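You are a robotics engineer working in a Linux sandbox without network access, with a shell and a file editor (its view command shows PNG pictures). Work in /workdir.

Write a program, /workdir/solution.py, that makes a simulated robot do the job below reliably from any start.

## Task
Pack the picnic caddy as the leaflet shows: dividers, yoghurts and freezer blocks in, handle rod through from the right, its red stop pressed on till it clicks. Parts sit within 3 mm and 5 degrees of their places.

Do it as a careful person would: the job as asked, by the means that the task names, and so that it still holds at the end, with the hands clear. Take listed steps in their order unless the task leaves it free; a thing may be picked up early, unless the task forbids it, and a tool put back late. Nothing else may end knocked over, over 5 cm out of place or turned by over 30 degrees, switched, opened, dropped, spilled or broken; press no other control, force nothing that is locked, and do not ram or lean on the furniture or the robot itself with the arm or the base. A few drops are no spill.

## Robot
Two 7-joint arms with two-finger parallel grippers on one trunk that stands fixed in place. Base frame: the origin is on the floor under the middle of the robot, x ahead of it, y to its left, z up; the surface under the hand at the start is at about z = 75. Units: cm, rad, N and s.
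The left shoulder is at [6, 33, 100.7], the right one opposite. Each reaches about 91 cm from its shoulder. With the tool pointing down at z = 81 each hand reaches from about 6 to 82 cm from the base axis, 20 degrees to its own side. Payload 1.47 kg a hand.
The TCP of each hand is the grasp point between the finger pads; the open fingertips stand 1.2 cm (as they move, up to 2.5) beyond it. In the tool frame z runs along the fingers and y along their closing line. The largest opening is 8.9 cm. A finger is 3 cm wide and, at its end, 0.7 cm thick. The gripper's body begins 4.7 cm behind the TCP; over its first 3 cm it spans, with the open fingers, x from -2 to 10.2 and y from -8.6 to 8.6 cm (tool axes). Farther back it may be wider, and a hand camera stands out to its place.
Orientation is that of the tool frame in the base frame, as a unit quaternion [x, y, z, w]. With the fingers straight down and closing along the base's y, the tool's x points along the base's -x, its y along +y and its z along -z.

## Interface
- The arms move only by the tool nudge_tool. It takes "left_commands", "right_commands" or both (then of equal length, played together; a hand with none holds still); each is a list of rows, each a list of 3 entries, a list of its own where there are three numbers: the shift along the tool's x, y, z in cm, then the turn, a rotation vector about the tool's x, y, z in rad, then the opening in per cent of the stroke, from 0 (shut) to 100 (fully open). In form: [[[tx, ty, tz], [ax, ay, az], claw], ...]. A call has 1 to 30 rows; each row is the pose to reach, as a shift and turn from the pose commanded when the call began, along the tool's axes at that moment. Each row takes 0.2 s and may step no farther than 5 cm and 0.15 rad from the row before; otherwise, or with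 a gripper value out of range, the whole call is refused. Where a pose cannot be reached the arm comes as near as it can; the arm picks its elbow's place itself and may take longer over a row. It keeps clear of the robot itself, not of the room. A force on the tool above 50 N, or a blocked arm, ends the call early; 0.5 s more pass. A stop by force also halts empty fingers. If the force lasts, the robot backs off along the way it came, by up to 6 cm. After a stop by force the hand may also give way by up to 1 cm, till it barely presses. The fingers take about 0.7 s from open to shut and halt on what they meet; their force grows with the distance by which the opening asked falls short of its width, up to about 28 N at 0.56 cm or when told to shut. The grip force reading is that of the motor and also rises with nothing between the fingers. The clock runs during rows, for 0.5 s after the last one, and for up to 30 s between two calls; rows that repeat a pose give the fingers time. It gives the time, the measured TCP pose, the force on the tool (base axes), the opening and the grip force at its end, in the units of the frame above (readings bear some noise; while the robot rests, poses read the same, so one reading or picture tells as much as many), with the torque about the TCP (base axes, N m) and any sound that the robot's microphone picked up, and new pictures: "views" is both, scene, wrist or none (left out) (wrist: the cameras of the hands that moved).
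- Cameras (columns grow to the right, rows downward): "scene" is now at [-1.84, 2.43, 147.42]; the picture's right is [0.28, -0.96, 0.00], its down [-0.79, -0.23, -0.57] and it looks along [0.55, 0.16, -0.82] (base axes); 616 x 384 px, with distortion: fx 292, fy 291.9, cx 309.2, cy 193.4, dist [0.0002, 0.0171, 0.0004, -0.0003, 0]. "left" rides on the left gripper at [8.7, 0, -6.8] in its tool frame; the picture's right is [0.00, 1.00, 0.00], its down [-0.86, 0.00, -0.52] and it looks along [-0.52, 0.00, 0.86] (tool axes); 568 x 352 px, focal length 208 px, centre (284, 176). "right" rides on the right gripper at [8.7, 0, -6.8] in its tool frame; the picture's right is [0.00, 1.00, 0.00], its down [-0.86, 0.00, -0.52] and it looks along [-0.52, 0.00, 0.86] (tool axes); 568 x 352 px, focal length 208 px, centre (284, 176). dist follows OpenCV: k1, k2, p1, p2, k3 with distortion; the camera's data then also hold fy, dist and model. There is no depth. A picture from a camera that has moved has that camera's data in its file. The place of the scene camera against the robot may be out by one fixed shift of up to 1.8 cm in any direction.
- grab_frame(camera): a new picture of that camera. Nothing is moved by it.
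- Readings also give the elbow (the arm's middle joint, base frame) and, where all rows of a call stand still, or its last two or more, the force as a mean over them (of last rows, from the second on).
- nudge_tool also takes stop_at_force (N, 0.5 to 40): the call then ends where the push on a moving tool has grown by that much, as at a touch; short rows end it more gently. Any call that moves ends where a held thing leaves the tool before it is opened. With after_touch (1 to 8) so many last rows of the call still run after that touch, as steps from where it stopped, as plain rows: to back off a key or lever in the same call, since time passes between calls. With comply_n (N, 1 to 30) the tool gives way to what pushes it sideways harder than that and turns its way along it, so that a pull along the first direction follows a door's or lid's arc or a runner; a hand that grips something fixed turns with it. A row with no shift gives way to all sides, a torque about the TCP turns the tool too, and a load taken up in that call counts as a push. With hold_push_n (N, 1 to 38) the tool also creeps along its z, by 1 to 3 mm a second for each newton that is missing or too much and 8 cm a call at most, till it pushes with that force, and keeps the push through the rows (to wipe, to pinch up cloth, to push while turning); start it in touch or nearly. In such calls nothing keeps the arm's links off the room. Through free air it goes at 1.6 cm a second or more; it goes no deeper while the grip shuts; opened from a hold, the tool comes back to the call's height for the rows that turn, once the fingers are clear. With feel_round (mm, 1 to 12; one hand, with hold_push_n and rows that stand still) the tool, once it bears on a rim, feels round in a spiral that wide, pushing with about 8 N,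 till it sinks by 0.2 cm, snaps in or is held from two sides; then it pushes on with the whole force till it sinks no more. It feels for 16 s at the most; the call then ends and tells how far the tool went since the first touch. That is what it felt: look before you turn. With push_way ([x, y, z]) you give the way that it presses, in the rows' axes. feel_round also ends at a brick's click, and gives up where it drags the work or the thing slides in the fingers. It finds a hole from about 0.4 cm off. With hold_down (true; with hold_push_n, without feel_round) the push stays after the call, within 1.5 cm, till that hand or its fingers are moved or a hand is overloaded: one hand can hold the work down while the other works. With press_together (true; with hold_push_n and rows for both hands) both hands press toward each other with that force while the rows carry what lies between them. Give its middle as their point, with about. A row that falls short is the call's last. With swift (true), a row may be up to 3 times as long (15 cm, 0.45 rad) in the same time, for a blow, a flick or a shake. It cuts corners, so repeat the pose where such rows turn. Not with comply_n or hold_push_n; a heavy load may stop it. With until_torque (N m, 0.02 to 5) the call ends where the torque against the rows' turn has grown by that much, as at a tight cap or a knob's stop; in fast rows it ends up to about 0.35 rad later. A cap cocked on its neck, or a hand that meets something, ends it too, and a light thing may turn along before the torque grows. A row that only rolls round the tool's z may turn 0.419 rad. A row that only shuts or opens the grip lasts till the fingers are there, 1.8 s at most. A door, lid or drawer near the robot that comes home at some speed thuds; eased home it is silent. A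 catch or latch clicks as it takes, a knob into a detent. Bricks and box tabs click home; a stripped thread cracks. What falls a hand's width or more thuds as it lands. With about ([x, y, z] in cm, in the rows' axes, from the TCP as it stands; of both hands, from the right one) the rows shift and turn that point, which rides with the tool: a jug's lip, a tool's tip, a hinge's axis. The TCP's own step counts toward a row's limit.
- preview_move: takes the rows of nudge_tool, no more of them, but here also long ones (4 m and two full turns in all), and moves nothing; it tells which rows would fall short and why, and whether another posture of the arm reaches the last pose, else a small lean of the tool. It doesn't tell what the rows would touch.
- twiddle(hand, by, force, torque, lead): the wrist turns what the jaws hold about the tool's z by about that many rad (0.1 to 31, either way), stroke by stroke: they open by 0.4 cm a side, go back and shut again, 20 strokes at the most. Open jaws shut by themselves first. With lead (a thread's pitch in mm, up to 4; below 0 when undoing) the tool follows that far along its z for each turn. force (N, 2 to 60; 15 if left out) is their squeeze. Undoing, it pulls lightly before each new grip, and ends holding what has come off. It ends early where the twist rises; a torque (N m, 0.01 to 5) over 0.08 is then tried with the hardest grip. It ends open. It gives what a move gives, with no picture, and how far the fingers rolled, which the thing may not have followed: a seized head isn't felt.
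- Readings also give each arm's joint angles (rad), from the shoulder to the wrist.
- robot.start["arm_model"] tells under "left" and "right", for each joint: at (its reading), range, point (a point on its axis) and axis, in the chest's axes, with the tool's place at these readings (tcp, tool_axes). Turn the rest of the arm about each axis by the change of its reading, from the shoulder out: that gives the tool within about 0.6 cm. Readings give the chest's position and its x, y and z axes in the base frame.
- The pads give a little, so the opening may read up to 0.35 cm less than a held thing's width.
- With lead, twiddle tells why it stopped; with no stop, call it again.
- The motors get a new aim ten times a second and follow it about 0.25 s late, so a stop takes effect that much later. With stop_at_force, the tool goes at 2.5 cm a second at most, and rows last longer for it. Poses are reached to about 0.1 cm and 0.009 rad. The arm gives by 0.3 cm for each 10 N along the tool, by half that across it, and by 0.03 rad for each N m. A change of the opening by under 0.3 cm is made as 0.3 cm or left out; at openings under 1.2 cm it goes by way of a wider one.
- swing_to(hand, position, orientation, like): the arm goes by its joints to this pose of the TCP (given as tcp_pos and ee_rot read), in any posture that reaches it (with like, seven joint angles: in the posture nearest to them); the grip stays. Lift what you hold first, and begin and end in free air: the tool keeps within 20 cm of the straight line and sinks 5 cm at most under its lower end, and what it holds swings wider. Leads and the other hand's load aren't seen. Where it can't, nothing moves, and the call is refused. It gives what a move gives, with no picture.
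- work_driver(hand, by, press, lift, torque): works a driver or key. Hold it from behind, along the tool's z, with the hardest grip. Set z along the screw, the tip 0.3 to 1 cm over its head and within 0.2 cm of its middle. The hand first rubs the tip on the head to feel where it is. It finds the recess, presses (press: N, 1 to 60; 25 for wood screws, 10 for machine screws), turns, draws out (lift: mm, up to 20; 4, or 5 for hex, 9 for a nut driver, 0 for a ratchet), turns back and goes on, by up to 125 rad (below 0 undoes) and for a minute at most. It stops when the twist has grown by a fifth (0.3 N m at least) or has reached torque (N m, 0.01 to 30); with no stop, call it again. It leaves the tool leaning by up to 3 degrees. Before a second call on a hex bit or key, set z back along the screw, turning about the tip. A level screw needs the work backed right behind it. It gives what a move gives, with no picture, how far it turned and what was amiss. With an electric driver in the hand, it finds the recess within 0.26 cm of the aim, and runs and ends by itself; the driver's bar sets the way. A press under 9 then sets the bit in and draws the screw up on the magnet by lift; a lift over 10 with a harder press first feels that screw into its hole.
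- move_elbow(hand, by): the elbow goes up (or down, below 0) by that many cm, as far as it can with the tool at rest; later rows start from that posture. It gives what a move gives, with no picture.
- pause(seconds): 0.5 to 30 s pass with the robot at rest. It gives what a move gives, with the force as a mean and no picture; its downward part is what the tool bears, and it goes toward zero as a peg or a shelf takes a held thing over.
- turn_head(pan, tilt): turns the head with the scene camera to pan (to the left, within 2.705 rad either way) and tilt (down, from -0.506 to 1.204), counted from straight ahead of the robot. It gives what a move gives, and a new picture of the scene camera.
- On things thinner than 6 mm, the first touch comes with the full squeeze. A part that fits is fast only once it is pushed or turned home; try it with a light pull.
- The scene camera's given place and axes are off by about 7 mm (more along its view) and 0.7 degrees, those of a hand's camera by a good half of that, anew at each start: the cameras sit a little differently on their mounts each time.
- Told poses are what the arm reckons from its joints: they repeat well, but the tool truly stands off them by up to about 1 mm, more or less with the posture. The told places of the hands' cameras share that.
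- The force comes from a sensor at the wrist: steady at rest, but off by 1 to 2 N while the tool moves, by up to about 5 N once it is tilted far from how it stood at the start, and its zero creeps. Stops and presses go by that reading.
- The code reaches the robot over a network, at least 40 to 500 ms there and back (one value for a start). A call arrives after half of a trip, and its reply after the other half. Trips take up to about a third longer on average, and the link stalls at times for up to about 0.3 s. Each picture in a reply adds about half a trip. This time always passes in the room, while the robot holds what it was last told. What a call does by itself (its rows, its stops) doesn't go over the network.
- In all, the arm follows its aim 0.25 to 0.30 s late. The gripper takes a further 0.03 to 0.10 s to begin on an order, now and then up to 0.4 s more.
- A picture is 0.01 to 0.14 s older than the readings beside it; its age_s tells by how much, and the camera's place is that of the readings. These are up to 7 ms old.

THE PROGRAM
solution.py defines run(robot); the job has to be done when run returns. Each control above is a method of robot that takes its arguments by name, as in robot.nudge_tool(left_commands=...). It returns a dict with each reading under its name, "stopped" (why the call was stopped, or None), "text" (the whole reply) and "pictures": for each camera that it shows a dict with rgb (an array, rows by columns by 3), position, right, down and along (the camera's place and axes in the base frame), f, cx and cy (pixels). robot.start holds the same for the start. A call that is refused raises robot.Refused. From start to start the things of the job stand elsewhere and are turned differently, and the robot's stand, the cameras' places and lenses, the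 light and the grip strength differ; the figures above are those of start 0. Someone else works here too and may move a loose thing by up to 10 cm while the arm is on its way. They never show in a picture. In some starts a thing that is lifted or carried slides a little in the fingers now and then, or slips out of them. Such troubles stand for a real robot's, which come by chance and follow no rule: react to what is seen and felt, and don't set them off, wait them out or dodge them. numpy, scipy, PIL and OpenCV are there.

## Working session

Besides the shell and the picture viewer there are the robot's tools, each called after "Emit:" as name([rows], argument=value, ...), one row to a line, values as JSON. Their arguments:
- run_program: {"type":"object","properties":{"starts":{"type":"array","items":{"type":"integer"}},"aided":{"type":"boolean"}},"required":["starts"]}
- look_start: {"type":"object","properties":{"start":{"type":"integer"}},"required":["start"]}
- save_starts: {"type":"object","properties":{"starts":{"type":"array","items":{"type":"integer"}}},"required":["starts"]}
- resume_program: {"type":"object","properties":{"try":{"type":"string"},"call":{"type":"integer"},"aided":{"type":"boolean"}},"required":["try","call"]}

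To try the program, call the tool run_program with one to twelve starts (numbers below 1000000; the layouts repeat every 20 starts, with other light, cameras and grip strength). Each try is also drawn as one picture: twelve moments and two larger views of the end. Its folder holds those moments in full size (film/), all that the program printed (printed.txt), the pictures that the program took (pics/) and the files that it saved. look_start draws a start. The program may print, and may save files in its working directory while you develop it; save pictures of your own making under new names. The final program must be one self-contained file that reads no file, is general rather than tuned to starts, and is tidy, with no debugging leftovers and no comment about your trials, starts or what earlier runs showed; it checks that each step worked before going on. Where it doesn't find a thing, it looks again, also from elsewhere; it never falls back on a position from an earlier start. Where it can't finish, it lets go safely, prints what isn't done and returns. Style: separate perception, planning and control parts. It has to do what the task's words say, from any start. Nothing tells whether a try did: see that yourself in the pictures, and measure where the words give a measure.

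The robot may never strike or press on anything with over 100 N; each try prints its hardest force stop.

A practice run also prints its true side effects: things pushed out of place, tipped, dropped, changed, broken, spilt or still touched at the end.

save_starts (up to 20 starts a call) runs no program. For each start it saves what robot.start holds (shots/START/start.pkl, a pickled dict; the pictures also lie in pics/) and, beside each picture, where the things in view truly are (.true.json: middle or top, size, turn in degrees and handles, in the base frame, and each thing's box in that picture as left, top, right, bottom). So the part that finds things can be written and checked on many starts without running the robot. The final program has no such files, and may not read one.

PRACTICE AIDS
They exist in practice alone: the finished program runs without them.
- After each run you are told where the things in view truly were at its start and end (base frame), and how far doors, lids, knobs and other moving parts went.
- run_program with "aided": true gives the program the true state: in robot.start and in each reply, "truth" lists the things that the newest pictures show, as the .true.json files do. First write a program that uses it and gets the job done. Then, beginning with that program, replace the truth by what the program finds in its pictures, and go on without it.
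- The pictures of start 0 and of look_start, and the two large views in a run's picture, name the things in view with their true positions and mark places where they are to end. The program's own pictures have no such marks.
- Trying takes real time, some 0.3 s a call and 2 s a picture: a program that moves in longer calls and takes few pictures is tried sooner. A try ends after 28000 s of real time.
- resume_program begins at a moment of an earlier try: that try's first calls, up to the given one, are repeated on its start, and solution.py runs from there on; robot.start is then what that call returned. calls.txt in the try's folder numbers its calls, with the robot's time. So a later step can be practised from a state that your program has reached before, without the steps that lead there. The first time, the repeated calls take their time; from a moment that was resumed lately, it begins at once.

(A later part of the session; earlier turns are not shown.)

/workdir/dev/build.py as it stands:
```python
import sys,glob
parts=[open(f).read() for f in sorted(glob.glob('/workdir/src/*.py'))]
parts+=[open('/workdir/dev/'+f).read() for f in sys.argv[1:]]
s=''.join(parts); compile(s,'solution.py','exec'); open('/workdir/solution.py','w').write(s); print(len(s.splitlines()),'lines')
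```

```bash
cd /workdir; cat src/f_arms.py src/g_pilot.py
```

```text
# ======================================================================================
# Control: the arms
# ======================================================================================

class Arms:
    """Moves the hands to poses in the base frame and keeps the latest readings."""

    def __init__(self, robot):
        self.robot, self.state = robot, robot.start
        self.asked = self.openings
        self.clicked = False

    @property
    def tools(self):
        return {hand: pose(self.state[f'{hand}_tcp_pos'], Rotation.from_quat(self.state[f'{hand}_ee_rot']).as_matrix())
                for hand in HANDS}

    @property
    def openings(self):
        return {hand: float(self.state[f'{hand}_opening']) for hand in HANDS}

    @property
    def elbows(self):
        return {hand: np.array(self.state[f'{hand}_elbow'], float) for hand in HANDS}

    def note(self, reply):
        self.state = reply
        self.clicked |= any(word in str(reply.get('heard')) for word in ('snap', 'click'))
        return reply['stopped']

    def rows(self, hand, steps):
        claw = float(np.clip(100 * self.asked[hand] / FULL_OPENING, 0, 100))
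        return {f'{hand}_commands': [[step[:3, 3].tolist(), rotvec(step).tolist(), claw] for step in steps]}

    def send(self, hand, steps, **options):
        """One call, with poses relative to the commanded one; tells why it was stopped, if so."""
        return self.note(self.robot.nudge_tool(**self.rows(hand, steps), **options))

    def advance_both(self, way):
        """Shift both hands by this much along their own x axes, away from their cameras."""
        steps = [shift(x=-part) for part in np.linspace(0, way, 4 + int(abs(way) / 0.3))[1:]]
        return self.note(self.robot.nudge_tool(**self.rows('left', steps), **self.rows('right', steps)))

    def follow(self, hand, poses, **options):
        origin = self.tools[hand]
        poses = line(origin, poses[0], 4.5)[:-1] + poses
        while poses:
            count = 1
            while count < min(30, len(poses)) and gap(origin, poses[count])[1] < 165:
                count += 1
            stopped = self.send(hand, [inverse(origin) @ frame for frame in poses[:count]], **options)
            if stopped:
                return stopped
            origin, poses = poses[count - 1], poses[count:]
        return None

    def go(self, hand, goal, step=2.0):
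        """Move in a straight line through free air."""
        self.arrive(hand, goal, self.follow(hand, line(self.tools[hand], goal, step) + [goal]))

    def land(self, hand, goal):
        """Go down to a pose, ready to stop at anything that has been put in the way."""
        if np.greater(gap(self.tools[hand], goal), (0.3, 1)).any():
            self.arrive(hand, goal, self.follow(hand, line(self.tools[hand], goal, 1.0) + [goal], stop_at_force=10))

    def arrive(self, hand, goal, stopped, slack=1):
        distance, angle = gap(self.tools[hand], goal)
        if stopped or distance > slack or angle > 4 * slack:
            raise Trouble(f'the {hand} hand fell short by {distance:.1f} cm ({stopped or "out of reach"})')

    def feel(self, hand, goal, force, step=0.15):
        """Move in a straight line till the push has grown by the force; tells whether it did."""
        held = self.holds(hand)
        stopped = self.follow(hand, line(self.tools[hand], goal, step), stop_at_force=force)
        if held and not self.holds(hand) or stopped and 'force' not in stopped:
            raise Trouble(f'the {hand} hand was stopped ({stopped})')
        return bool(stopped)

    def holds(self, hand):
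        return self.openings[hand] - self.asked[hand] > 0.12

    def grip(self, hand, opening):
        """Ask for an opening; gives the one that the fingers came to."""
        self.asked[hand] = opening
        self.send(hand, [np.eye(4)] * 2)
        return self.openings[hand]

    def force(self, hand):
        return np.array(self.state[f'{hand}_wrist_force'], float)

    def turning(self, hand, goal):
        """Roughly the change of yaw toward a pose that keeps the last joint within its range."""
        return SIDES[hand] * (posture(hand, goal)[2] - np.degrees(self.state[f'{hand}_joint angles'][6]))

    def limbs(self, hand):
        return limbs(hand, self.tools[hand], self.openings[hand], self.elbows[hand])

    def raise_elbow(self, hand):
        """The elbow strays as the hand moves and turns; bring it back on top, away from the room."""
        wanted, elbow = posture(hand, self.tools[hand])[1], self.elbows[hand]
        if np.linalg.norm(elbow - wanted) > 10 and elbow[2] < wanted[2] - 1:
            self.note(self.robot.move_elbow(hand=hand, by=float(wanted[2] - elbow[2] + 1)))

    def wound_up(self, hand):
        """Whether the shoulder has turned nearly to its end, as it may when the elbow passes over it."""
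        return abs(self.state[f'{hand}_joint angles'][0]) > (2.8 if self.holds(hand) else 2.3)

    def unwind(self, hand):
        """Turn the shoulder back, with the hand in open air."""
        position, orientation, angles = (self.state[f'{hand}_{key}'] for key in ('tcp_pos', 'ee_rot', 'joint angles'))
        like = [-float(np.radians(bearing(hand, position))), 0.0, 0.0, *angles[3:]]
        self.note(self.robot.swing_to(hand=hand, position=position, orientation=orientation, like=like))

    def travel(self, hand, poses):
        """Follow a long path through free air, minding the elbow on the way."""
        while poses:
            start = self.tools[hand]
            count = next((i for i, frame in enumerate(poses[:-6]) if gap(start, frame)[1] > 95), len(poses))
            self.arrive(hand, poses[count - 1], self.follow(hand, poses[:count]), 3)
            self.raise_elbow(hand)
            poses = poses[count:]


# ======================================================================================
# Control: moving over the table, looking and handling
# ======================================================================================

class Pilot(Arms):
    """Moves the hands and what they hold over the table, and keeps the table's state up to date."""

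    def __init__(self, robot, table):
        super().__init__(robot)
        self.table = table

    def view(self, camera, pictures):
        return View(camera, pictures[camera], self.table.mounts[camera], self.tools, self.openings, self.elbows)

    def look(self, *cameras):
        return [self.view(camera, self.robot.grab_frame(camera=camera)['pictures']) for camera in cameras]

    def glance(self, pan):
        """Turn the head, and look down at the table."""
        self.note(self.robot.turn_head(pan=pan, tilt=0.96))
        return self.look('scene')

    def extent(self, hand):
        return extent(hand, self.tools, self.openings[hand], self.table.bodies)

    def above(self, hand, goal):
        """The lowest pose over a goal that is clear of everything."""
        return Skyline(self.table.obstacles()).over(goal, self.extent(hand))

    def rise(self, hand):
        goal = self.above(hand, self.tools[hand])
        if gap(goal, self.tools[hand])[0] > 0.3:
            self.go(hand, goal)

    def nearness(self, hand, tool):
        """The cost of a pose for how little room it leaves the other arm."""
        return max(0.0, 5 - gap_between(limbs(hand, tool, self.openings[hand]), self.limbs(OTHER[hand]))) / 3

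    def crowded(self, hand, poses):
        """Whether a path would bring the arm, or what it holds, too near the other arm."""
        part, others, frames = self.table.held_by(hand), self.limbs(OTHER[hand]), [self.tools[hand], *poses]
        series = [[gap_between(limbs(hand, frame, self.openings[hand]), others) for frame in frames]]
        if part:
            series.append([gap_between(as_balls(apply(frame @ part.pose, part.shape.skeleton)), others)
                           for frame in frames])
        return any(min(gaps) < min(0.5, gaps[0] - 0.3) for gaps in series)

    def route(self, hand, goal):
        """The straightest path to a spot over a pose that keeps clear of the other arm, if there is any.

        If the arm reaches high enough, it also clears a caddy that has been moved since it was last seen.
        """
        table, start, points = self.table, self.tools[hand], self.extent(hand)
        away = unit(((start + goal) / 2 - self.tools[OTHER[hand]])[:3, 3] * [1, 1, 0])
        for leeway in ([Body('leeway', table.caddy.pose)], []):
            skyline = Skyline(table.obstacles() + leeway)
            top = skyline.over(goal, points)
            for bulge in (0, 5, 10) if table.held_by(OTHER[hand]) else (0,):
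                poses = flight(start, top, self.turning(hand, goal), points, skyline, bulge * away)
                reached = not leeway or max(stretch(hand, frame) for frame in poses) < LONGEST_STRETCH
                if reached and not self.crowded(hand, poses + line(top, goal, 3)):
                    return poses
            if reached:
                break
        return None

    def cross(self, hand, goal, make_way):
        """Go to a spot over a pose; the other hand makes way if it is free."""
        poses = self.route(hand, goal)
        for aside in (0, 9, 18):
            if not poses and make_way and not self.table.held_by(OTHER[hand]):
                self.park(OTHER[hand], aside, False)
                poses = self.route(hand, goal)
        if not poses:
            raise Trouble('the arms are in each other\'s way')
        self.travel(hand, poses)
        self.check_hold(hand)

    def fly(self, hand, goal, make_way=True):
        """Go to a pose over the top of everything."""
        if self.wound_up(hand):
            self.cross(hand, parking_pose(self.table, hand, 0), make_way)
            self.unwind(hand)
        self.cross(hand, goal, make_way)
        self.land(hand, goal)
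        self.check_hold(hand)

    def park(self, hand, aside=0, make_way=True):
        """Bring a hand up and out to its own side, or by so much farther."""
        goal = parking_pose(self.table, hand, aside)
        if ((goal - self.tools[hand])[:3, 3] * [-(aside > 0), SIDES[hand], 1]).max() > 3:
            self.fly(hand, goal, make_way)

    def watch(self, hand, eye, target):
        """Bring a hand's camera to an eye point and aim it at a target, both in the caddy's frame."""
        options = [(cost + effort(hand, tool, 0) + self.nearness(hand, tool), tool)
                   for cost, tool in outlooks(*apply(self.table.caddy.pose, [eye, target]))]
        tool = cheapest(options, lambda tool: 0 if self.route(hand, tool) else 0.5)[1]
        if gap(self.tools[hand], tool)[0] > 1.5:
            self.fly(hand, tool)

    def circle(self, hand, first, last, variation=0):
        """Four views in four directions, from over a line of spots; variations look from higher up and askew."""
        stations = list(zip((50, 140, 230, 310), (12, 0, 12, 0), np.linspace(first, last, 4)))
        views = []
        for roll, pitch, (x, y, _) in stations[::1 if self.state[f'{hand}_joint angles'][6] < 0 else -1]:
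            spot = (max(x, 42), y, TABLE_TOP + 24 + 6 * (variation % 2))
            yaw = bearing(hand, spot) + SIDES[hand] * (roll + 15 * (variation % 3) * np.sign(180 - roll))
            self.fly(hand, self.above(hand, within_reach(hand, pointing(spot, yaw, pitch))))
            views += self.look(hand)
        return views

    def check_hold(self, hand):
        part = self.table.held_by(hand)
        if part and not self.holds(hand):
            raise Trouble(f'the {part.kind} slipped out of the {hand} hand')

    def squeeze(self, hand, kind, expected):
        """Grip a part, a yoghurt no harder than it needs; tells whether it is there with about that width."""
        for opening in (expected - np.array([0.33, 0.63, 0.93]) if 'yoghurt' in kind else [0]):
            if self.grip(hand, opening) - opening > 0.17:
                return -0.6 < self.openings[hand] - expected < 0.4
        return False

    def close_on(self, way, out):
        """With the hand open before a part: go round it, from the given side, and grip it.

        Where the fingertips have to go low, they feel for the floor first.
        """
        hand, part, grip, opening = way
        goal, expected = part.at(self.tools) @ grip, width(part.kind, grip)
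        self.go(hand, moved(goal, (overreach(way, self.tools, out) + 0.7) * out))
        growth = fingertip(expected) - fingertip(opening)
        low = apply(goal, fingertip(expected) * Z)[2] < floor_under(goal, self.table.trays) + 0.25
        if self.feel(hand, moved(goal, -(growth + 0.5) * low * out), *((4, 0.1) if low else (7, 0.4))):
            if (self.tools[hand] - goal)[:3, 3] @ out > 0.35:
                raise Trouble(f'the fingers met something on their way to the {part.kind}')
            self.go(hand, moved(self.tools[hand], (growth + 0.08) * out))
        if not self.squeeze(hand, part.kind, expected):
            self.grip(hand, opening)
            raise Trouble(f'the {part.kind} is not between the fingers')
        frame = inverse(self.tools[hand]) @ part.at(self.tools)
        part.pose, part.carrier = moved(frame, -(frame @ grip)[1, 3] * Y), hand

    def pick(self, way, lift=2.5):
        hand, part, grip, opening = way
        out = upward(part.at() @ grip)
        self.rise(hand)
        self.grip(hand, opening)
        self.fly(hand, moved(part.at() @ grip, (overreach(way, self.tools, out) + 1.8) * out))
        self.table.track(self.look(hand), *filter(None, [part.carrier, part]))
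        part.origin = part.at()
        try:
            self.close_on(way, out)
        except Trouble:
            part.doubts += 1
            self.table.failed_grips.append(part.origin @ grip)
            raise
        self.go(hand, moved(self.tools[hand], lift * Z), 0.8)
        self.check_hold(hand)

    def draw(self, hand, touch, stroke):
        """Set the shut fingers lightly on whatever is at a pose, and draw it along."""
        self.park(OTHER[hand])
        self.grip(hand, 0)
        self.fly(hand, moved(touch, 2 * Z))
        if self.feel(hand, moved(touch, -1.2 * Z), 3, 0.1):
            self.follow(hand, line(self.tools[hand], moved(self.tools[hand], stroke), 0.4),
                        hold_push_n=4, push_way=(-touch[2, :3]).tolist(), stop_at_force=12)
        self.go(hand, moved(self.tools[hand], 3 * Z), 0.5)

    def take_over(self, part, hand, grip, distance=1.3):
        """Take a part that the other hand holds, after a look from a distance; that hand lets go and draws back."""
        giver, way = part.carrier, Way(hand, part, grip, width(part.kind, grip) + 1.9)
        goal = part.at(self.tools) @ grip
        self.grip(hand, way.opening)
        self.fly(hand, goal @ shift(z=-overreach(way, self.tools, -goal[:3, 2]) - distance))
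        self.table.track(self.look(*HANDS), part)
        self.close_on(way, -goal[:3, 2])
        self.grip(giver, self.openings[giver] + 1.9)
        self.go(giver, self.tools[giver] @ shift(z=-4 if part.kind == 'rod' else -6))

    def let_go(self, part, opening=None, away=None):
        hand, grip = part.carrier, inverse(part.pose)
        way = Way(hand, part, grip, opening or release_opening(part.kind, grip))
        self.table.rest(part, part.at(self.tools))
        self.grip(hand, way.opening)
        self.go(hand, moved(self.tools[hand], (overreach(way, self.tools, Z) + 1.8) * Z if away is None else away), 1.0)

    def holding(self, part, place):
        """The tool pose that has a held part at a pose in the caddy's frame."""
        return self.table.caddy.pose @ place @ inverse(part.pose)

    def located(self, part):
        return inverse(self.table.caddy.pose) @ part.at(self.tools)

    def align(self, part, place, across, tolerance, tries):
        """Bring a held part to a pose in the caddy's frame by eye, minding two of the caddy's axes."""
        corners = box(*zip(part.shape.low, part.shape.high))
        self.raise_elbow(part.carrier)
        for _ in range(tries):
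            self.table.track(self.look(*HANDS), self.table.caddy, part)
            error = np.abs(apply(self.located(part), corners) - apply(place, corners))
            if error[:, across].max() < tolerance and error.max() < 0.3:
                return
            self.go(part.carrier, self.holding(part, place), 1.0)

    def set_down(self, part, frame):
        """Lower a held part onto whatever bears it at a pose in the base frame."""
        hand, goal = part.carrier, frame @ inverse(part.pose)
        self.go(hand, moved(goal, (self.tools[hand][2, 3] - goal[2, 3]) * Z), 1.0)
        early = self.tools[hand][2, 3] > goal[2, 3] + 1.3 and self.feel(hand, moved(goal, 1.0 * Z), 5, 0.5)
        if not early:
            self.feel(hand, moved(goal, -1.0 * Z), 4, 0.12)
        if self.tools[hand][2, 3] - goal[2, 3] > 2.0:
            raise Trouble(f'the {part.kind} met something on its way down')
        part.pose = inverse(self.tools[hand]) @ frame

    def put_down(self, part, frame):
        """Carry a held part to a pose; one that is in doubt may have swung down in the fingers, and goes high."""
        hand, sag = part.carrier, 0.0
        if part.doubts:
            sag = 0.8 * np.abs(apply(part.pose, part.shape.skeleton)[:, 0]).max()
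            self.go(hand, raised(hand, self.tools[hand], sag))
        self.fly(hand, raised(hand, self.above(hand, frame @ inverse(part.pose)), sag))
        self.set_down(part, frame)
        self.let_go(part)
```

```bash
cd /workdir; cat src/h_job.py
```

```text
# ======================================================================================
# The job
# ======================================================================================

ATTEMPTS = 8
LEVEL, ACROSS_THE_ROD = [0, 1], [1, 2]
GOOD_FIT, FAIR_FIT = 0.65, 0.85


def succeeds(name, action):
    """Carry out an action; if anything goes wrong, say what."""
    try:
        action()
    except Exception as trouble:
        print(f'{name}: {trouble}')
        return False
    return True


class Job:
    """The leaflet's steps. Each can be taken up again from whatever state the table is in."""

    def __init__(self, robot):
        self.table = Table()
        self.pilot = Pilot(robot, self.table)
        self.vain_looks, self.clearings, self.disturbed = 0, 0, False

    def steps(self):
        """Each step's name, its action, and whether it can be made up for when the packing is checked."""
        return ([('find the kit', self.survey, False), ('turn the label to the front', self.square_caddy, False)]
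                + [(f'put in the {kind}', partial(self.put_divider, kind, place), False) for kind, place in DIVIDERS]
                + [(f'put in the {kind}', partial(self.put_item, kind, place), True) for kind, place in ITEMS]
                + [('put in all yoghurts and freezer blocks', self.inspect, False),
                   ('thread the rod', self.put_rod, False), ('press the stop on', self.put_stop, False),
                   ('check the result', self.check, False)])

    def do(self):
        """Take the steps in order; gives the names of those that aren't done."""
        steps = self.steps()
        while steps and (self.attempt(*steps[0][:2]) or steps[0][2]):
            steps.pop(0)
        self.finish()
        return ([name for name, _, _ in steps]
                or [f'seat the {kind}' for kind, place in PLACES if not self.table.seated(kind, place, 1)])

    def attempt(self, name, step):
        self.clearings = 0
        for _ in range(ATTEMPTS):
            if succeeds(name, step):
                return True
            succeeds('recover', self.recover)
        return False

    def survey(self):
        pilot, table = self.pilot, self.table
        views = pilot.look('scene', *HANDS)
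        if self.vain_looks % 3 == 0:
            for view in views:
                balance_white(view)
        for pan in (0.6, -0.6, 0.1) if self.vain_looks else ():
            views += pilot.glance(pan)
        self.vain_looks += 1
        table.sketch(views)
        views = []
        for hand, tray, shares in (('right', 1, (0.0, 0.3)), ('left', 0, (0.15, 0.65))):
            spot = table.trays[tray].pose[:3, 3]
            spots = [spot + share * (table.caddy.pose[:3, 3] - spot) for share in shares]
            views += pilot.circle(hand, *spots, self.vain_looks - 1)
            pilot.park(hand)
        table.calibrate(views, *pilot.look('scene'))
        self.vain_looks = 0

    def recover(self):
        """After trouble: see what the hands still hold, raise them, and find whatever has moved."""
        pilot, table = self.pilot, self.table
        self.disturbed = True
        if not table.known:
            return
        for hand in HANDS:
            part = table.held_by(hand)
            if part is table.caddy:
                self.drop_off(hand)
            elif part and not pilot.holds(hand):
                table.forget(part, pilot.tools)
                pilot.grip(hand, release_opening(part.kind, inverse(part.pose)))
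        for hand in HANDS:
            part = table.held_by(hand)
            pilot.raise_elbow(hand)
            if not self.threaded(part):
                pilot.rise(hand)
                if part and part.doubts:
                    self.put_back(hand)
                    table.forget(part, None)
        table.review(pilot.look('scene', *HANDS))
        if not any(map(table.held_by, HANDS)):
            self.search()

    def threaded(self, part):
        """Whether a part is the rod, and sticks in the right gable."""
        if not part or part.kind != 'rod':
            return False
        hole = apply(inverse(self.pilot.located(part)), (GABLE_INSIDE + 0.3, 0, HOLE_HEIGHT))
        return np.hypot(*hole[:2]) < 0.8 and ROD_TIP - 0.3 < hole[2] < ROD_END

    def search(self):
        """Look for missing parts: first where they were last seen, then all over the table."""
        pilot, table = self.pilot, self.table
        spots = table.clues + [body.pose[:3, 3] for body in (table.caddy, *table.trays) if self.vain_looks < 3]
        table.clues = []
        for spot in spots:
            if table.missing():
                hand = nearer_hand(spot)
                views = pilot.circle(hand, spot, spot, self.vain_looks)
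                table.review(views)
                table.add_packed(views)
                table.add_missing(views, fallen=True)
        table.clues = table.clues if table.missing() else []
        self.vain_looks = self.vain_looks + 1 if table.missing() else 0

    def square_caddy(self):
        pilot, table, caddy = self.pilot, self.table, self.table.caddy
        if stands_square(table):
            return
        goal = square_place(table)
        cost, way, poses = plan_turn(table, goal, 2.8)
        if cost > 2 * TOO_HARD:
            raise Trouble('no hand can turn the caddy')
        self.put_back(way.hand)
        pilot.park(OTHER[way.hand])
        pilot.pick(way, 2.8)
        pilot.travel(way.hand, thinned([pilot.tools[way.hand]] + [frame @ way.grip for frame in poses], 2.0))
        pilot.set_down(caddy, goal)
        table.rest(caddy, goal)
        pilot.grip(way.hand, way.opening)
        pilot.rise(way.hand)
        views = pilot.look(way.hand, 'scene')
        table.track(views, caddy)
        table.read_label(views)
        if not stands_square(table):
            raise Trouble('the caddy does not face the front')

    def spare(self, kind):
        if not self.table.spare(kind):
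            self.search()
        if not self.table.spare(kind):
            raise Trouble(f'no {kind} was found')
        return self.table.spare(kind)

    def in_hand(self, kind):
        """The part of a kind that is held already, if any; anything else, or in doubt, is put back."""
        for hand in HANDS:
            part = self.table.held_by(hand)
            if part and (part.kind != kind or part.doubts):
                self.put_back(hand)
        return next(filter(holder, self.table.of_kind(kind)), None)

    def take(self, cost, way, what, lift=2.5):
        """Pick a part up; the other hand is parked first, unless it is already up there to watch it go in."""
        if cost > 2 * TOO_HARD:
            raise Trouble(f'there is no way to take the {what}')
        watched = 'divider' in what or what == 'stop'
        if not watched or self.pilot.tools[OTHER[way.hand]][2, 3] < TABLE_TOP + CADDY_HEIGHT + 3:
            self.pilot.park(OTHER[way.hand])
        self.pilot.pick(way, lift)
        return way.part

    def fetch(self, kind, place):
        """Get a part by its top into a hand that reaches its place; gives the part, and its pose in that place."""
        table, part = self.table, self.in_hand(kind)
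        if not part:
            cost, way = plan_fetch(table, self.spare(kind), place)
            if cost > TOO_HARD and 'divider' not in kind and way and stands(way.part.at()):
                self.set_aside(self.take(*plan_lift(table, [way.part], any_grips(kind)), kind))
                cost, way = plan_fetch(table, [way.part], place)
            elif way:
                self.make_room(way.part, cost)
            part = self.take(cost, way, kind)
        if part.pose[2, 2] > -0.7:
            self.hand_over(part, place)
        return part, plan_delivery(table, part.carrier, part, place, inverse(part.pose))[1]

    def take_with(self, part, choices):
        cost, way = plan_lift(self.table, [part], choices)
        self.make_room(part, cost)
        return self.take(cost, way, part.kind)

    def make_room(self, part, cost):
        """If the best grip on a part costs too much, set something aside or draw the part into the open."""
        if cost < AWKWARD + 2 * self.clearings:
            return
        (clearing, way), (drawing, stroke) = plan_clearing(self.table, part), plan_drawing(self.table, part)
        if min(clearing, drawing) < min(cost, TOO_HARD):
            self.clearings += 1
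            part.doubts += 1
            if clearing < max(drawing, AWKWARD):
                self.take(clearing, way, way.part.kind).doubts += 1
                self.set_aside(way.part)
            else:
                self.pilot.draw(*stroke)
            raise Trouble(f'room had to be made round the {part.kind}')

    def hand_over(self, part, place):
        """Pass a part that is held by its side to the other hand, which takes it by its top."""
        pilot, giver = self.pilot, part.carrier
        cost, frame, grip = plan_handover(self.table, part, place)
        if cost > TOO_HARD:
            self.set_aside(part)
            self.table.forget(part, None)
            raise Trouble(f'the {part.kind} has to be taken anew')
        pilot.park(OTHER[giver])
        pilot.fly(giver, pilot.above(giver, frame @ inverse(part.pose)))
        pilot.take_over(part, OTHER[giver], grip, 3.5)
        pilot.park(giver)

    def set_aside(self, part):
        cost, frame = plan_setting_aside(self.table, part)
        self.pilot.put_down(part, frame if cost < 2 * TOO_HARD else part.origin)

    def put_divider(self, kind, place):
        pilot, table = self.pilot, self.table
        if table.seated(kind, place, 1):
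            return
        if not table.packed():
            self.square_caddy()
        part, place = self.fetch(kind, place)
        hand, hover = part.carrier, shift(z=WALL_TOP - FLOOR_TOP + 0.35) @ place
        pilot.fly(hand, pilot.above(hand, pilot.holding(part, place @ turn(Z, 18 * (kind == 'long divider')))))
        x = place[0, 3] + 2.0 * SIDES[hand] * (kind == 'long divider')
        pilot.watch(OTHER[hand], (x + 19 * SIDES[hand], -19, 25), (x, 0, 6))
        table.track(pilot.look(*HANDS), table.caddy, part)
        # The long divider only just fits between the gables: it goes down askew and is turned square below.
        near = shift(z=0.9) @ hover @ turn(Z, 18 * (kind == 'long divider'))
        if pilot.feel(hand, pilot.holding(part, near), 6, 0.5):
            raise Trouble('it met something over the caddy')
        if kind == 'long divider':
            pilot.align(part, near, LEVEL, 0.15, 1)
            pilot.feel(hand, pilot.holding(part, hover), 6, 0.5)
        if not any(self.slide_in(part, hover @ change, place) for change in probing(kind)[:15]):
            part.doubts += 1
            raise Trouble('it does not go into its grooves')
        part.pose = inverse(pilot.tools[hand]) @ table.caddy.pose @ place
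        pilot.let_go(part)
        table.track(pilot.look(*HANDS), table.caddy, part)

    def slide_in(self, part, aim, place):
        """Lower a divider from a pose over its grooves; if it meets something, raise it again and tell so."""
        pilot, hand = self.pilot, part.carrier
        pilot.align(part, aim, LEVEL, 0.05, 3)
        top, floor = pilot.tools[hand], pilot.holding(part, place)[2, 3]
        bottom = moved(top, (floor - 0.4 - top[2, 3]) * Z)
        if not pilot.feel(hand, moved(top, -0.95 * Z), 3, 0.08):
            pilot.feel(hand, bottom, 5, 0.17)
        if 0.3 < pilot.tools[hand][2, 3] - floor < 2.0:
            pilot.feel(hand, bottom, 12, 0.12)
        if pilot.tools[hand][2, 3] - floor < 0.3:
            return True
        pilot.go(hand, top, 0.5)
        return False

    def put_item(self, kind, place):
        pilot, table = self.pilot, self.table
        if not table.seated(kind, place, 4):
            part, place = self.fetch(kind, place)
            hand, before = part.carrier, part.pose
            pilot.fly(hand, pilot.above(hand, pilot.holding(part, place)))
            if table.confirm(pilot.look(hand), table.caddy, part) or slide(part, before) > 0.3:
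                pilot.watch(OTHER[hand], place[:3, 3] + (19 * SIDES[hand], -19, 22), place[:3, 3] + 11 * Z)
                table.track(pilot.look(*HANDS), table.caddy, part)
            # Unless it has clearly slid, it was seen better before it was gripped.
            if slide(part, before) < 0.35:
                part.pose = before
            else:
                pilot.go(hand, pilot.above(hand, pilot.holding(part, place)))
            self.stand_in(part, place)
        while self.correct(kind, place):
            pass
        if not table.seated(kind, place, 4):
            raise Trouble('it does not stand in its compartment')

    def correct(self, kind, place):
        """Lift an item that is a little off its place and set it down again, a few times at most; tells if so."""
        table, part = self.table, self.table.seated(kind, place, 4)
        if not part or part.corrections > 2 or table.seated(kind, place, GOOD_FIT):
            return False
        part.corrections += 1
        place = min((place @ turn(Z, yaw) for yaw in spins(kind)), key=lambda option: gap(option, part.pose)[1])
        cost, way = plan_pick(table, [part], [table.caddy.pose @ place])
        if cost < TOO_HARD:
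            self.stand_in(self.take(cost, way, kind, 0.6), place)
        return cost < TOO_HARD

    def stand_in(self, part, place):
        pilot, hand = self.pilot, part.carrier
        pilot.set_down(part, self.table.caddy.pose @ place)
        pilot.let_go(part)
        self.table.track(pilot.look(hand), self.table.caddy, part)

    def look_over(self, hand, limit):
        """Look at the caddy from all sides; tells whether every item sits within a limit of misfit."""
        table, middle = self.table, self.table.caddy.pose[:3, 3]
        table.review(self.pilot.circle(hand, middle, middle), from_above=True)
        self.disturbed = False
        return all(table.seated(kind, place, limit) for kind, place in ITEMS)

    def check(self, limit=1):
        hand = nearer_hand(self.table.caddy.pose[:3, 3])
        self.pilot.park(OTHER[hand])
        return self.look_over(hand, limit)

    def inspect(self):
        """Put right whatever item is off its place; once the rod is in, the fingers have no room for that."""
        for limit in (GOOD_FIT, GOOD_FIT, FAIR_FIT):
            if self.check(limit):
                return
            for kind, place in ITEMS:
                self.put_item(kind, place)

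    def put_rod(self):
        """The right hand starts the rod; the left takes it on between the gables and brings it home."""
        pilot, table, caddy = self.pilot, self.table, self.table.caddy
        if table.seated('rod', ROD_HOME, 1.3):
            return
        rod = self.in_hand('rod') or (table.of_kind('rod') or self.spare('rod'))[0]
        if self.threaded(rod) and not holder(rod):
            choices = {'left': rod_grips('left', (ROD_TIP + 4.5, -6.5)), 'right': rod_grips('right', (5.5, 8, 10.3))}
            self.take(*plan_lift(table, [rod], choices), 'rod', 0)
        if not self.threaded(rod):
            self.fetch_rod(rod)
            if self.disturbed and not self.look_over('left', FAIR_FIT):
                self.put_back('right')
                self.inspect()
                rod = self.spare('rod')[0]
                self.fetch_rod(rod)
            pilot.watch('left', (11, -18, 28), (15, 0, 13))
            self.thread(rod, CADDY_HALF_LENGTH, CADDY_HALF_LENGTH - 3)
        if rod.carrier == 'right':
            pilot.align(rod, rod_place(self.tip(rod)), ACROSS_THE_ROD, 0.15, 1)
            onward = rod_place(CADDY_HALF_LENGTH + 2.7 + ROD_TIP - inverse(rod.pose)[2, 3])
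            grip = rod_grip('left', ROD_TIP + 4.5)
            pilot.fly('left', pilot.above('left', caddy.pose @ shift(-4, 0, 4) @ onward @ grip))
            pilot.feel('right', pilot.holding(rod, onward), 9, 0.5)
            pilot.take_over(rod, 'left', grip)
        pilot.watch('right', (12, -21, 24), (-5, 0, 12))
        self.thread(rod, -GABLE_INSIDE, ROD_HOME[0, 3] + ROD_TIP - 0.5)
        pilot.let_go(rod, WIDTHS['rod'] + 1.5)
        table.track(pilot.look(*HANDS), caddy, rod)
        if not table.seated('rod', ROD_HOME, 1.3):
            raise Trouble('it is not all the way in')

    def fetch_rod(self, rod):
        """Bring the rod before the right gable in the right hand, by way of the left one if need be.

        From then on, the place to put it back to is the empty right tray.
        """
        pilot, table = self.pilot, self.table
        if not holder(rod):
            choices = {'right': rod_grips('right', (5.5, 7.5, 10, 4)), 'left': rod_grips('left', (-4.5, -6.5, -9, -3))}
            choices['left'] = [(cost + 0.3, grip) for cost, grip in choices['left']]
            self.take_with(rod, choices)
        if rod.carrier == 'left':
            meeting = pose(meeting_point(table), table.caddy.pose @ turn(Y, 90))
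            pilot.fly('left', pilot.above('left', meeting @ inverse(rod.pose)))
            pilot.take_over(rod, 'right', rod_grip('right', ROD_NECK - 1.8))
        rod.origin = table.trays[1].pose @ shift(z=TRAY_FLOOR + 1.0) @ turn(Y, 90)
        pilot.fly('right', pilot.holding(rod, rod_place(CADDY_HALF_LENGTH + 3)))

    def tip(self, rod):
        return apply(self.pilot.located(rod), ROD_TIP * Z)[0]

    def thread(self, rod, face, end):
        """Bring the rod's tip through the hole in a gable's face, toward an end; both are given by their x."""
        pilot, hand = self.pilot, rod.carrier
        for _ in range(4):
            pilot.align(rod, rod_place(face + 0.6), ACROSS_THE_ROD, 0.1, 4)
            pilot.feel(hand, pilot.holding(rod, rod_place(end)), 5, 0.17)
            if self.tip(rod) < end + 0.9:
                return
            pilot.go(hand, pilot.holding(rod, rod_place(face + 0.6)), 0.5)
        raise Trouble('its tip does not go through the hole')

    def put_stop(self):
        """The left hand sets the stop on the rod's tip and presses it on; the right backs the rod."""
        pilot, table = self.pilot, self.table
        stop = table.seated('stop', STOP_HOME, 4) or self.fetch_stop()
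        if holder(stop):
            pilot.fly('left', pilot.holding(stop, stop_place(4)))
            pilot.watch('right', (-3, -20, 23), (-14, 0, 13))
            pilot.align(stop, stop_place(2.5), ACROSS_THE_ROD, 0.1, 3)
        self.bear_on('right', table.of_kind('rod')[0].pose[0, 3] + ROD_END)
        if holder(stop):
            self.start_stop(stop)
        self.bear_on('left', stop.shape.high[2] - stop.pose[0, 3])
        self.press()

    def fetch_stop(self):
        stop = self.in_hand('stop')
        if not stop:
            stop = self.take_with(self.spare('stop')[0], {'left': stop_grips()})
            stop.pose = spun(stop.pose, -Z)
        return stop

    def start_stop(self, stop):
        """Slide the stop over the rod's tip, up to its catch, and leave it there.

        Its distance from the hand that backs the rod tells whether it went on.
        """
        pilot, caddy = self.pilot, self.table.caddy
        self.table.track(pilot.look(*HANDS), caddy)
        before = pilot.holding(stop, stop_place(1.8))
        pilot.go('left', before, 1.0)
        met = pilot.feel('left', pilot.holding(stop, stop_place(-1.2)), 6, 0.12)
        span = (pilot.tools['right'] - stop.at(pilot.tools))[:3, 3] @ caddy.pose[:3, 0] - PAD_HALF_WIDTH
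        if not met or span > ROD_HOME[0, 3] + ROD_END - STOP_HOME[0, 3] + 0.15:
            pilot.go('left', before, 0.5)
            raise Trouble('it does not go onto the rod')
        pilot.let_go(stop, WIDTHS['stop'] + 1.5, -4 * caddy.pose[:3, 0] + 2 * Z)
        stop.pose = STOP_HOME

    def bear_on(self, hand, distance):
        """Set the side of the shut fingers against the end of the handle that is this far from the middle."""
        pilot, side = self.pilot, -SIDES[hand]
        spot = side * (distance + PAD_HALF_WIDTH), 0, HOLE_HEIGHT + 1.0
        touch = self.table.caddy.pose @ pointing(spot, 90 + 90 * side)
        pilot.grip(hand, 0)
        pilot.fly(hand, touch @ shift(1.5))
        if not pilot.feel(hand, touch @ shift(-0.8), 2.5, 0.1):
            raise Trouble(f'the {hand} hand does not meet the end of the handle')

    def press(self):
        """Press stop and rod together between the hands till the stop clicks."""
        pilot, way = self.pilot, 0.0
        pilot.clicked = False
        while not pilot.clicked and way < 3.5 and max(np.linalg.norm(pilot.force(hand)) for hand in HANDS) < 41:
            if pilot.advance_both(0.15):
                way = 0.0
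                break
            way += 0.15
        pilot.advance_both(-way - 1.2)
        if not pilot.clicked:
            raise Trouble('it did not click')

    def finish(self):
        """Put down whatever is still held, and take the hands away."""
        for action, hand in product((self.put_back, self.drop_off, self.withdraw), HANDS):
            succeeds('clear up', partial(action, hand))

    def put_back(self, hand):
        pilot, part = self.pilot, self.table.held_by(hand)
        if part and pilot.holds(hand) and not self.threaded(part):
            pilot.put_down(part, part.origin)

    def drop_off(self, hand):
        """Lower what could not be put back till something bears it, and let go."""
        pilot, part = self.pilot, self.table.held_by(hand)
        if part:
            if pilot.holds(hand):
                pilot.feel(hand, moved(pilot.tools[hand], (TABLE_TOP - pilot.tools[hand][2, 3]) * Z), 4, 0.3)
            pilot.let_go(part)

    def withdraw(self, hand):
        if self.table.caddy and not self.table.held_by(hand):
            self.pilot.park(hand)


def run(robot):
    undone = Job(robot).do()
    print('Not done: ' + '; '.join(undone) if undone else 'The caddy is packed.')
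```

```bash
cd /workdir; awk 'length>120' src/*.py; python dev/build.py; wc -l solution.py; grep -n "open(\|pickle\|truth" solution.py; cat dev/hooks.py dev/drop2.py dev/measure.py
```

```text
2668 lines
2668 solution.py


# ---- development hooks ----
import pickle, time, traceback, json, sys
np.set_printoptions(precision=2, suppress=True, linewidth=200)
KINDS = {'picnic caddy': 'caddy', 'short divider': 'short divider', 'long divider': 'long divider', 'freezer block': 'freezer block',
         'grape yoghurt': 'grape yoghurt', 'orange yoghurt': 'orange yoghurt', 'handle rod': 'rod', 'red end stop': 'stop'}
_print = print
def note(*a):
    with open('notes.txt', 'a') as f: _print(SPY.n, round(SPY.clock), *a, file=f)
def print(*a):
    note('PRINT', *a)
    if sys.exc_info()[0] and sys.exc_info()[0] is not Trouble: note(traceback.format_exc()); _print('EXC', sys.exc_info()[0].__name__)
    if a not in SAID: _print(f'[{SPY.n}]', *[str(x)[:130] for x in a])
    SAID.add(a)
SAID = set()
class Spy:
    def __init__(s, robot): s.r = robot; s.start = robot.start; s.Refused = robot.Refused; s.n = 0; s.truth = robot.start.get('truth'); s.clock = 0
    def __getattr__(s, name):
        def call(**kw):
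            s.n += 1
            r = getattr(s.r, name)(**kw)
            if r.get('truth'): s.truth = r['truth']
            s.clock = r.get('clock', s.clock)
            if 'left_elbow' in r:
                with open('log.txt', 'a') as f: _print(s.n, name, r['clock'], {k: v for k, v in kw.items() if 'commands' not in k}, *[(h[0].upper(), len(kw.get(h + '_commands', [])), r[h + '_tcp_pos'], r[h + '_elbow'], r[h + '_joint angles'][:3], r[h + '_joint angles'][6], r[h + '_opening'], r[h + '_wrist_force']) for h in HANDS if h + '_commands' in kw or kw.get('hand') == h], 'STOP' if r['stopped'] else '', file=f)
            for ln in r.get('text', '').splitlines():
                if not ln.startswith(('clock', 'left_', 'right_', 'chest', 'head', 'left joints', 'right joints')) and 'as much as was asked' not in ln and name not in ('grab_frame', 'move_elbow'): note('   !', name, ln[:300], '| heard:', r.get('heard'))
            return r
        return call
SPY = None
_view = Pilot.view
def view(self, camera, pictures):
    v = _view(self, camera, pictures); v.n = SPY.n; v.truth = SPY.truth
    d = dict(cam=camera, rgb=cv2.imencode('.png', v.rgb)[1], told=v.told, focal=v.focal, centre=v.centre, tools=v.tools, openings=self.openings, elbows=self.elbows, truth=SPY.truth, error=v.mount.error, gains=v.mount.gains,
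             bodies=[(b.kind, b.at(v.tools), holder(b), b.carrier is self.table.caddy) for b in self.table.bodies], clock=SPY.clock)
    pickle.dump(d, open('v%04d.pkl' % v.n, 'wb'))
    return v
Pilot.view = view
_fit = fit
def fit(views, free, *a, **k):
    tr = _fit(views, free, *a, **k)
    for v in views: v.traces = [(t.place()[1], t.linearise()[0], t.strength) for t in tr if t.view is v]
    return tr
def overlay(views):
    for v in views:
        s = 2
        im = cv2.resize(v.rgb[..., ::-1], None, fx=s, fy=s, interpolation=cv2.INTER_CUBIC).copy()
        for t in getattr(v, 'traces', []):
            for p, e, st in zip(*t):
                c = (0, 0, 0) if st < .15 else (0, 255, 0) if abs(e) < .5 else (0, 255, 255) if abs(e) < 1 else (0, 0, 255)
                cv2.circle(im, tuple(np.round(((p + .5) * s - .5) * 8).astype(int)), 6, c, -1, cv2.LINE_AA, 3)
        cv2.imwrite('o%04d.jpg' % v.n, im if v.name == 'scene' else im[::-1, ::-1], [1, 85])
def true_error(b, views):
    T = [t for v in views for t in v.truth or [] if any(n in t['name'] and k == b.kind for n, k in KINDS.items())]
    if not T: return ''
    p = b.at(views[-1].tools)[:3, 3] + 7.85 * Z * (b.kind == 'caddy')
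    t = min(T, key=lambda t: np.linalg.norm(p - t['centre']))
    return f"err{(p - t['centre']).round(2)} tilt {t['tilt']}"
_confirm = Table.confirm
def confirm(self, views, *bodies):
    before = [b.pose for b in bodies]
    out = _confirm(self, views, *bodies)
    for v in views:
        tr = [t for t in (Trace(v, b, [o for o in self.bodies if o is not b]) for b in bodies) if len(t.points) > 3]
        for t in tr: t.measure(1.5)
        v.traces = [(t.place()[1], t.linearise()[0], t.strength) for t in tr]
    overlay(views)
    note('  see', '+'.join(v.name[0] for v in views), *[f"| {b.kind}{'@' + b.carrier[0] if b.carrier in HANDS else ''} s{b.support:.2f}{'' if b.shown else '?'} d{gap(p, b.pose)[0]:.2f}/{gap(p, b.pose)[1]:.1f} {true_error(b, views)}" for p, b in zip(before, bodies)])
    return out
Table.confirm = confirm
def wrap_method(cls, name, after=None, before=None):
    f = getattr(cls, name)
    def g(self, *a, **k):
        if before: before(self, *a, **k)
        r = f(self, *a, **k)
        if after: after(self, r, *a, **k)
        return r
    setattr(cls, name, g)
wrap_method(Job, 'attempt', before=lambda s, name, step: note('STEP', name))
wrap_method(Pilot, 'unwind', before=lambda s, h: note('UNWIND', h, s.state[h + '_joint angles']), after=lambda s, r, h: note('  unwound', s.state[h + '_joint angles']))
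wrap_method(Job, 'recover', before=lambda s: note('RECOVER'))
wrap_method(Table, 'calibrate', after=lambda s, r, views, scene: (overlay(views + [scene]), note('calibrated', s.missing(), 'caddy', s.caddy.pose[:2, 3], round(yaw_of(s.caddy.pose)), *[f'| {b.kind[:6]} {true_error(b, [scene])}' for b in s.bodies[2:]])))
wrap_method(Table, 'forget', before=lambda s, p, tools: note('FORGET', p.kind, p.at(tools)[:3, 3]))
wrap_method(Table, 'rest', after=lambda s, r, p, f: note('  rest', p.kind, 'in caddy' if p.carrier else '', p.pose[:3, 3], p.pose[:3, 2], round(p.support, 2)) if s.caddy.support and SPY.n > 40 else 0)
wrap_method(Pilot, 'close_on', after=lambda s, r, w, o: note('  grip', w.hand, w.part.kind, 'asked', round(s.asked[w.hand], 2), 'got', s.openings[w.hand], s.state[w.hand + '_grip_force']))
wrap_method(Pilot, 'feel', after=lambda s, r, hand, goal, force, step=0: note('  feel', hand, force, r, 'short', (s.tools[hand] - goal)[:3, 3], s.force(hand)))
wrap_method(Pilot, 'advance_both', after=lambda s, r, way: note('  both', round(way, 2), s.force('left'), s.force('right'), s.tools['left'][:3, 3], s.tools['right'][:3, 3], s.clicked))
_set_down = Pilot.set_down
def set_down(s, part, frame):
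    held, hand = part.pose, part.carrier
    _set_down(s, part, frame)
    foot = part.shape.low * Z; tool = s.tools[hand]; R = tool[:3, :3].T
    note('  foot', part.kind[:2], hand[0], *(R @ (apply(tool @ held, foot) - apply(frame, foot))).round(3)[:2], 'tcp', *(R @ (tool - frame @ inverse(held))[:3, 3]).round(3)[:2])
Pilot.set_down = set_down
def noted(fn):
    def g(table, parts, *a):
        t0 = time.time(); c, w = fn(table, parts, *a)
        note('  plan', parts[0].kind, round(c, 2), *([w.hand, w.part.at()[:3, 3], 'tool z', (w.part.at() @ w.grip)[:3, 2], 'grip', w.grip[:3, 3], 'yaw', round(lean_and_yaw(w.part.at() @ w.grip)[1]), 'open', round(w.opening, 2)] if w else []), f'{time.time() - t0:.1f}s')
        return c, w
    return g
plan_fetch, plan_lift = noted(plan_fetch), noted(plan_lift)
_plan_handover = plan_handover
def plan_handover(*a):
    t0 = time.time(); r = _plan_handover(*a); note('  handover', round(r[0], 2), r[1][:3, 2], r[2][:3, 3], r[2][:3, 2], f'{time.time() - t0:.1f}s'); return r
_plan_drawing = plan_drawing
def plan_drawing(table, part):
    t0 = time.time(); r = _plan_drawing(table, part); note('  drawing', part.kind, round(r[0], 2), *([r[1][0], r[1][1][:3, 3], r[1][2]] if r[1] else []), f'{time.time() - t0:.1f}s'); return r
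_hollowness = hollowness
def hollowness(views, body, known):
    r = _hollowness(views, body, known)
    if body.kind == 'stop' and body.support > 0.55: note('  hollow', round(r, 3), body.pose[:3, 3], body.pose[:3, 2], round(merit(body), 2))
    return r
_plan_turn = plan_turn
def plan_turn(table, goal, lift):
    r = _plan_turn(table, goal, lift); note('  turn', round(r[0], 2), r[1].hand, r[1].grip[:3, 3], 'to', goal[:2, 3]); return r
_run = run
def run(robot):
    global SPY
    SPY = Spy(robot)
    try: _run(SPY)
    except Exception: note(traceback.format_exc()); _print('CRASH', traceback.format_exc()[-200:])
    _print('calls', SPY.n, 'clock', round(SPY.clock))


# ---- development: emulated slips anywhere on the way ----
DROP = dict(p={'divider': 0.25, 'block': 0.3, 'yoghurt': 0.3, 'rod': 0.5, 'stop': 0.7}, most=5, skip=())
RNG = np.random.default_rng()
DROPS, ARMED = [], {}
_pick = Pilot.pick
def pick(self, way, lift=2.5):
    ARMED.clear()
    _pick(self, way, lift)
    kind = way.part.kind
    key = kind, len([p for p in self.table.of_kind(kind) if p.carrier is self.table.caddy])
    if lift > 2 and key not in [k for k, _ in DROPS] and sum(d for _, d in DROPS) < DROP['most']:
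        DROPS.append((key, RNG.random() < max([0] + [p for k, p in DROP['p'].items() if k in kind])))
        if DROPS[-1][1]: ARMED[way.hand] = RNG.uniform(0.05, 1.0)
Pilot.pick = pick
_travel = Arms.travel
def travel(self, hand, poses):
    if hand not in ARMED or not self.holds(hand): return _travel(self, hand, poses)
    k = int(ARMED.pop(hand) * len(poses)); a = max(0, k - 8)
    if a: _travel(self, hand, poses[:a])
    origin, asked = poses[a - 1] if a else self.tools[hand], self.asked[hand]
    rest = (poses + [poses[-1]] * 3)[a:k + 3]
    rows = self.rows(hand, [inverse(origin) @ f for f in rest])
    for r in rows[hand + '_commands'][k - a:]: r[2] = min(100, 100 * (self.openings[hand] + 1.2) / FULL_OPENING)
    note('DROP', self.table.held_by(hand).kind, k, len(poses), apply(inverse(self.table.caddy.pose), poses[min(k, len(poses) - 1)][:3, 3]))
    self.note(self.robot.nudge_tool(**rows))
    self.grip(hand, asked)
    self.check_hold(hand)
    raise Trouble('caught again')
Arms.travel = travel
_steps = Job.steps
Job.steps = lambda s: [st for st in _steps(s) if not any(k in st[0] for k in DROP['skip'])]
"""stdin lines: start; caddy x y yaw; 3 short (x y yaw); long; rod (x y); grape x3 (x y); block (x y yaw); orange x3; block; stop"""
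import sys, numpy as np
for ln in sys.stdin:
    if not ln.strip(): continue
    g = [np.array(s.split(), float) for s in ln.split(';')]
    start, c, P = int(g[0][0]), g[1], g[2:]
    kinds = 'S S S L R G G G B O O O B T'.split()
    cells = dict(S=[(x, 0) for x in (-5.68, 0, 5.68)], L=[(0, 0)], R=[(0.04, 0)], T=[(-13.2, 0)], B=[(-2.84, 2.84), (2.84, -2.84)],
                 G=[(x, 2.84) for x in (-8.52, 2.84, 8.52)], O=[(x, -2.84) for x in (-8.52, -2.84, 8.52)])
    def offs(yaw, ks):
        a = np.radians(yaw); R = np.array([[np.cos(a), np.sin(a)], [-np.sin(a), np.cos(a)]])
        return [min(((np.linalg.norm(R @ (p[:2] - c[:2]) - q), q) for q in cells[k])) for k, p in zip(kinds, P) if k in ks]
    yaw = min(c[2] + np.linspace(-.5, .5, 11), key=lambda y: sum(d * d for d, _ in offs(y, 'ST')))
    o = offs(yaw, 'SLRGBOT')
    distinct = len({(k, q) for k, (_, q) in zip(kinds, o)}) == 14
    turn = [abs((p[2] - yaw + 45) % 90 - 45) for k, p in zip(kinds, P) if k == 'B']
    print(start, 'yaw', round(yaw, 1), 'all places' if distinct else 'PLACE MISSING', 'worst', *[f"{k}:{max(d for kk, (d, _) in zip(kinds, o) if kk == k):.2f}" for k in 'SLGOBRT'], 'block turn', np.round(turn, 1))
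```

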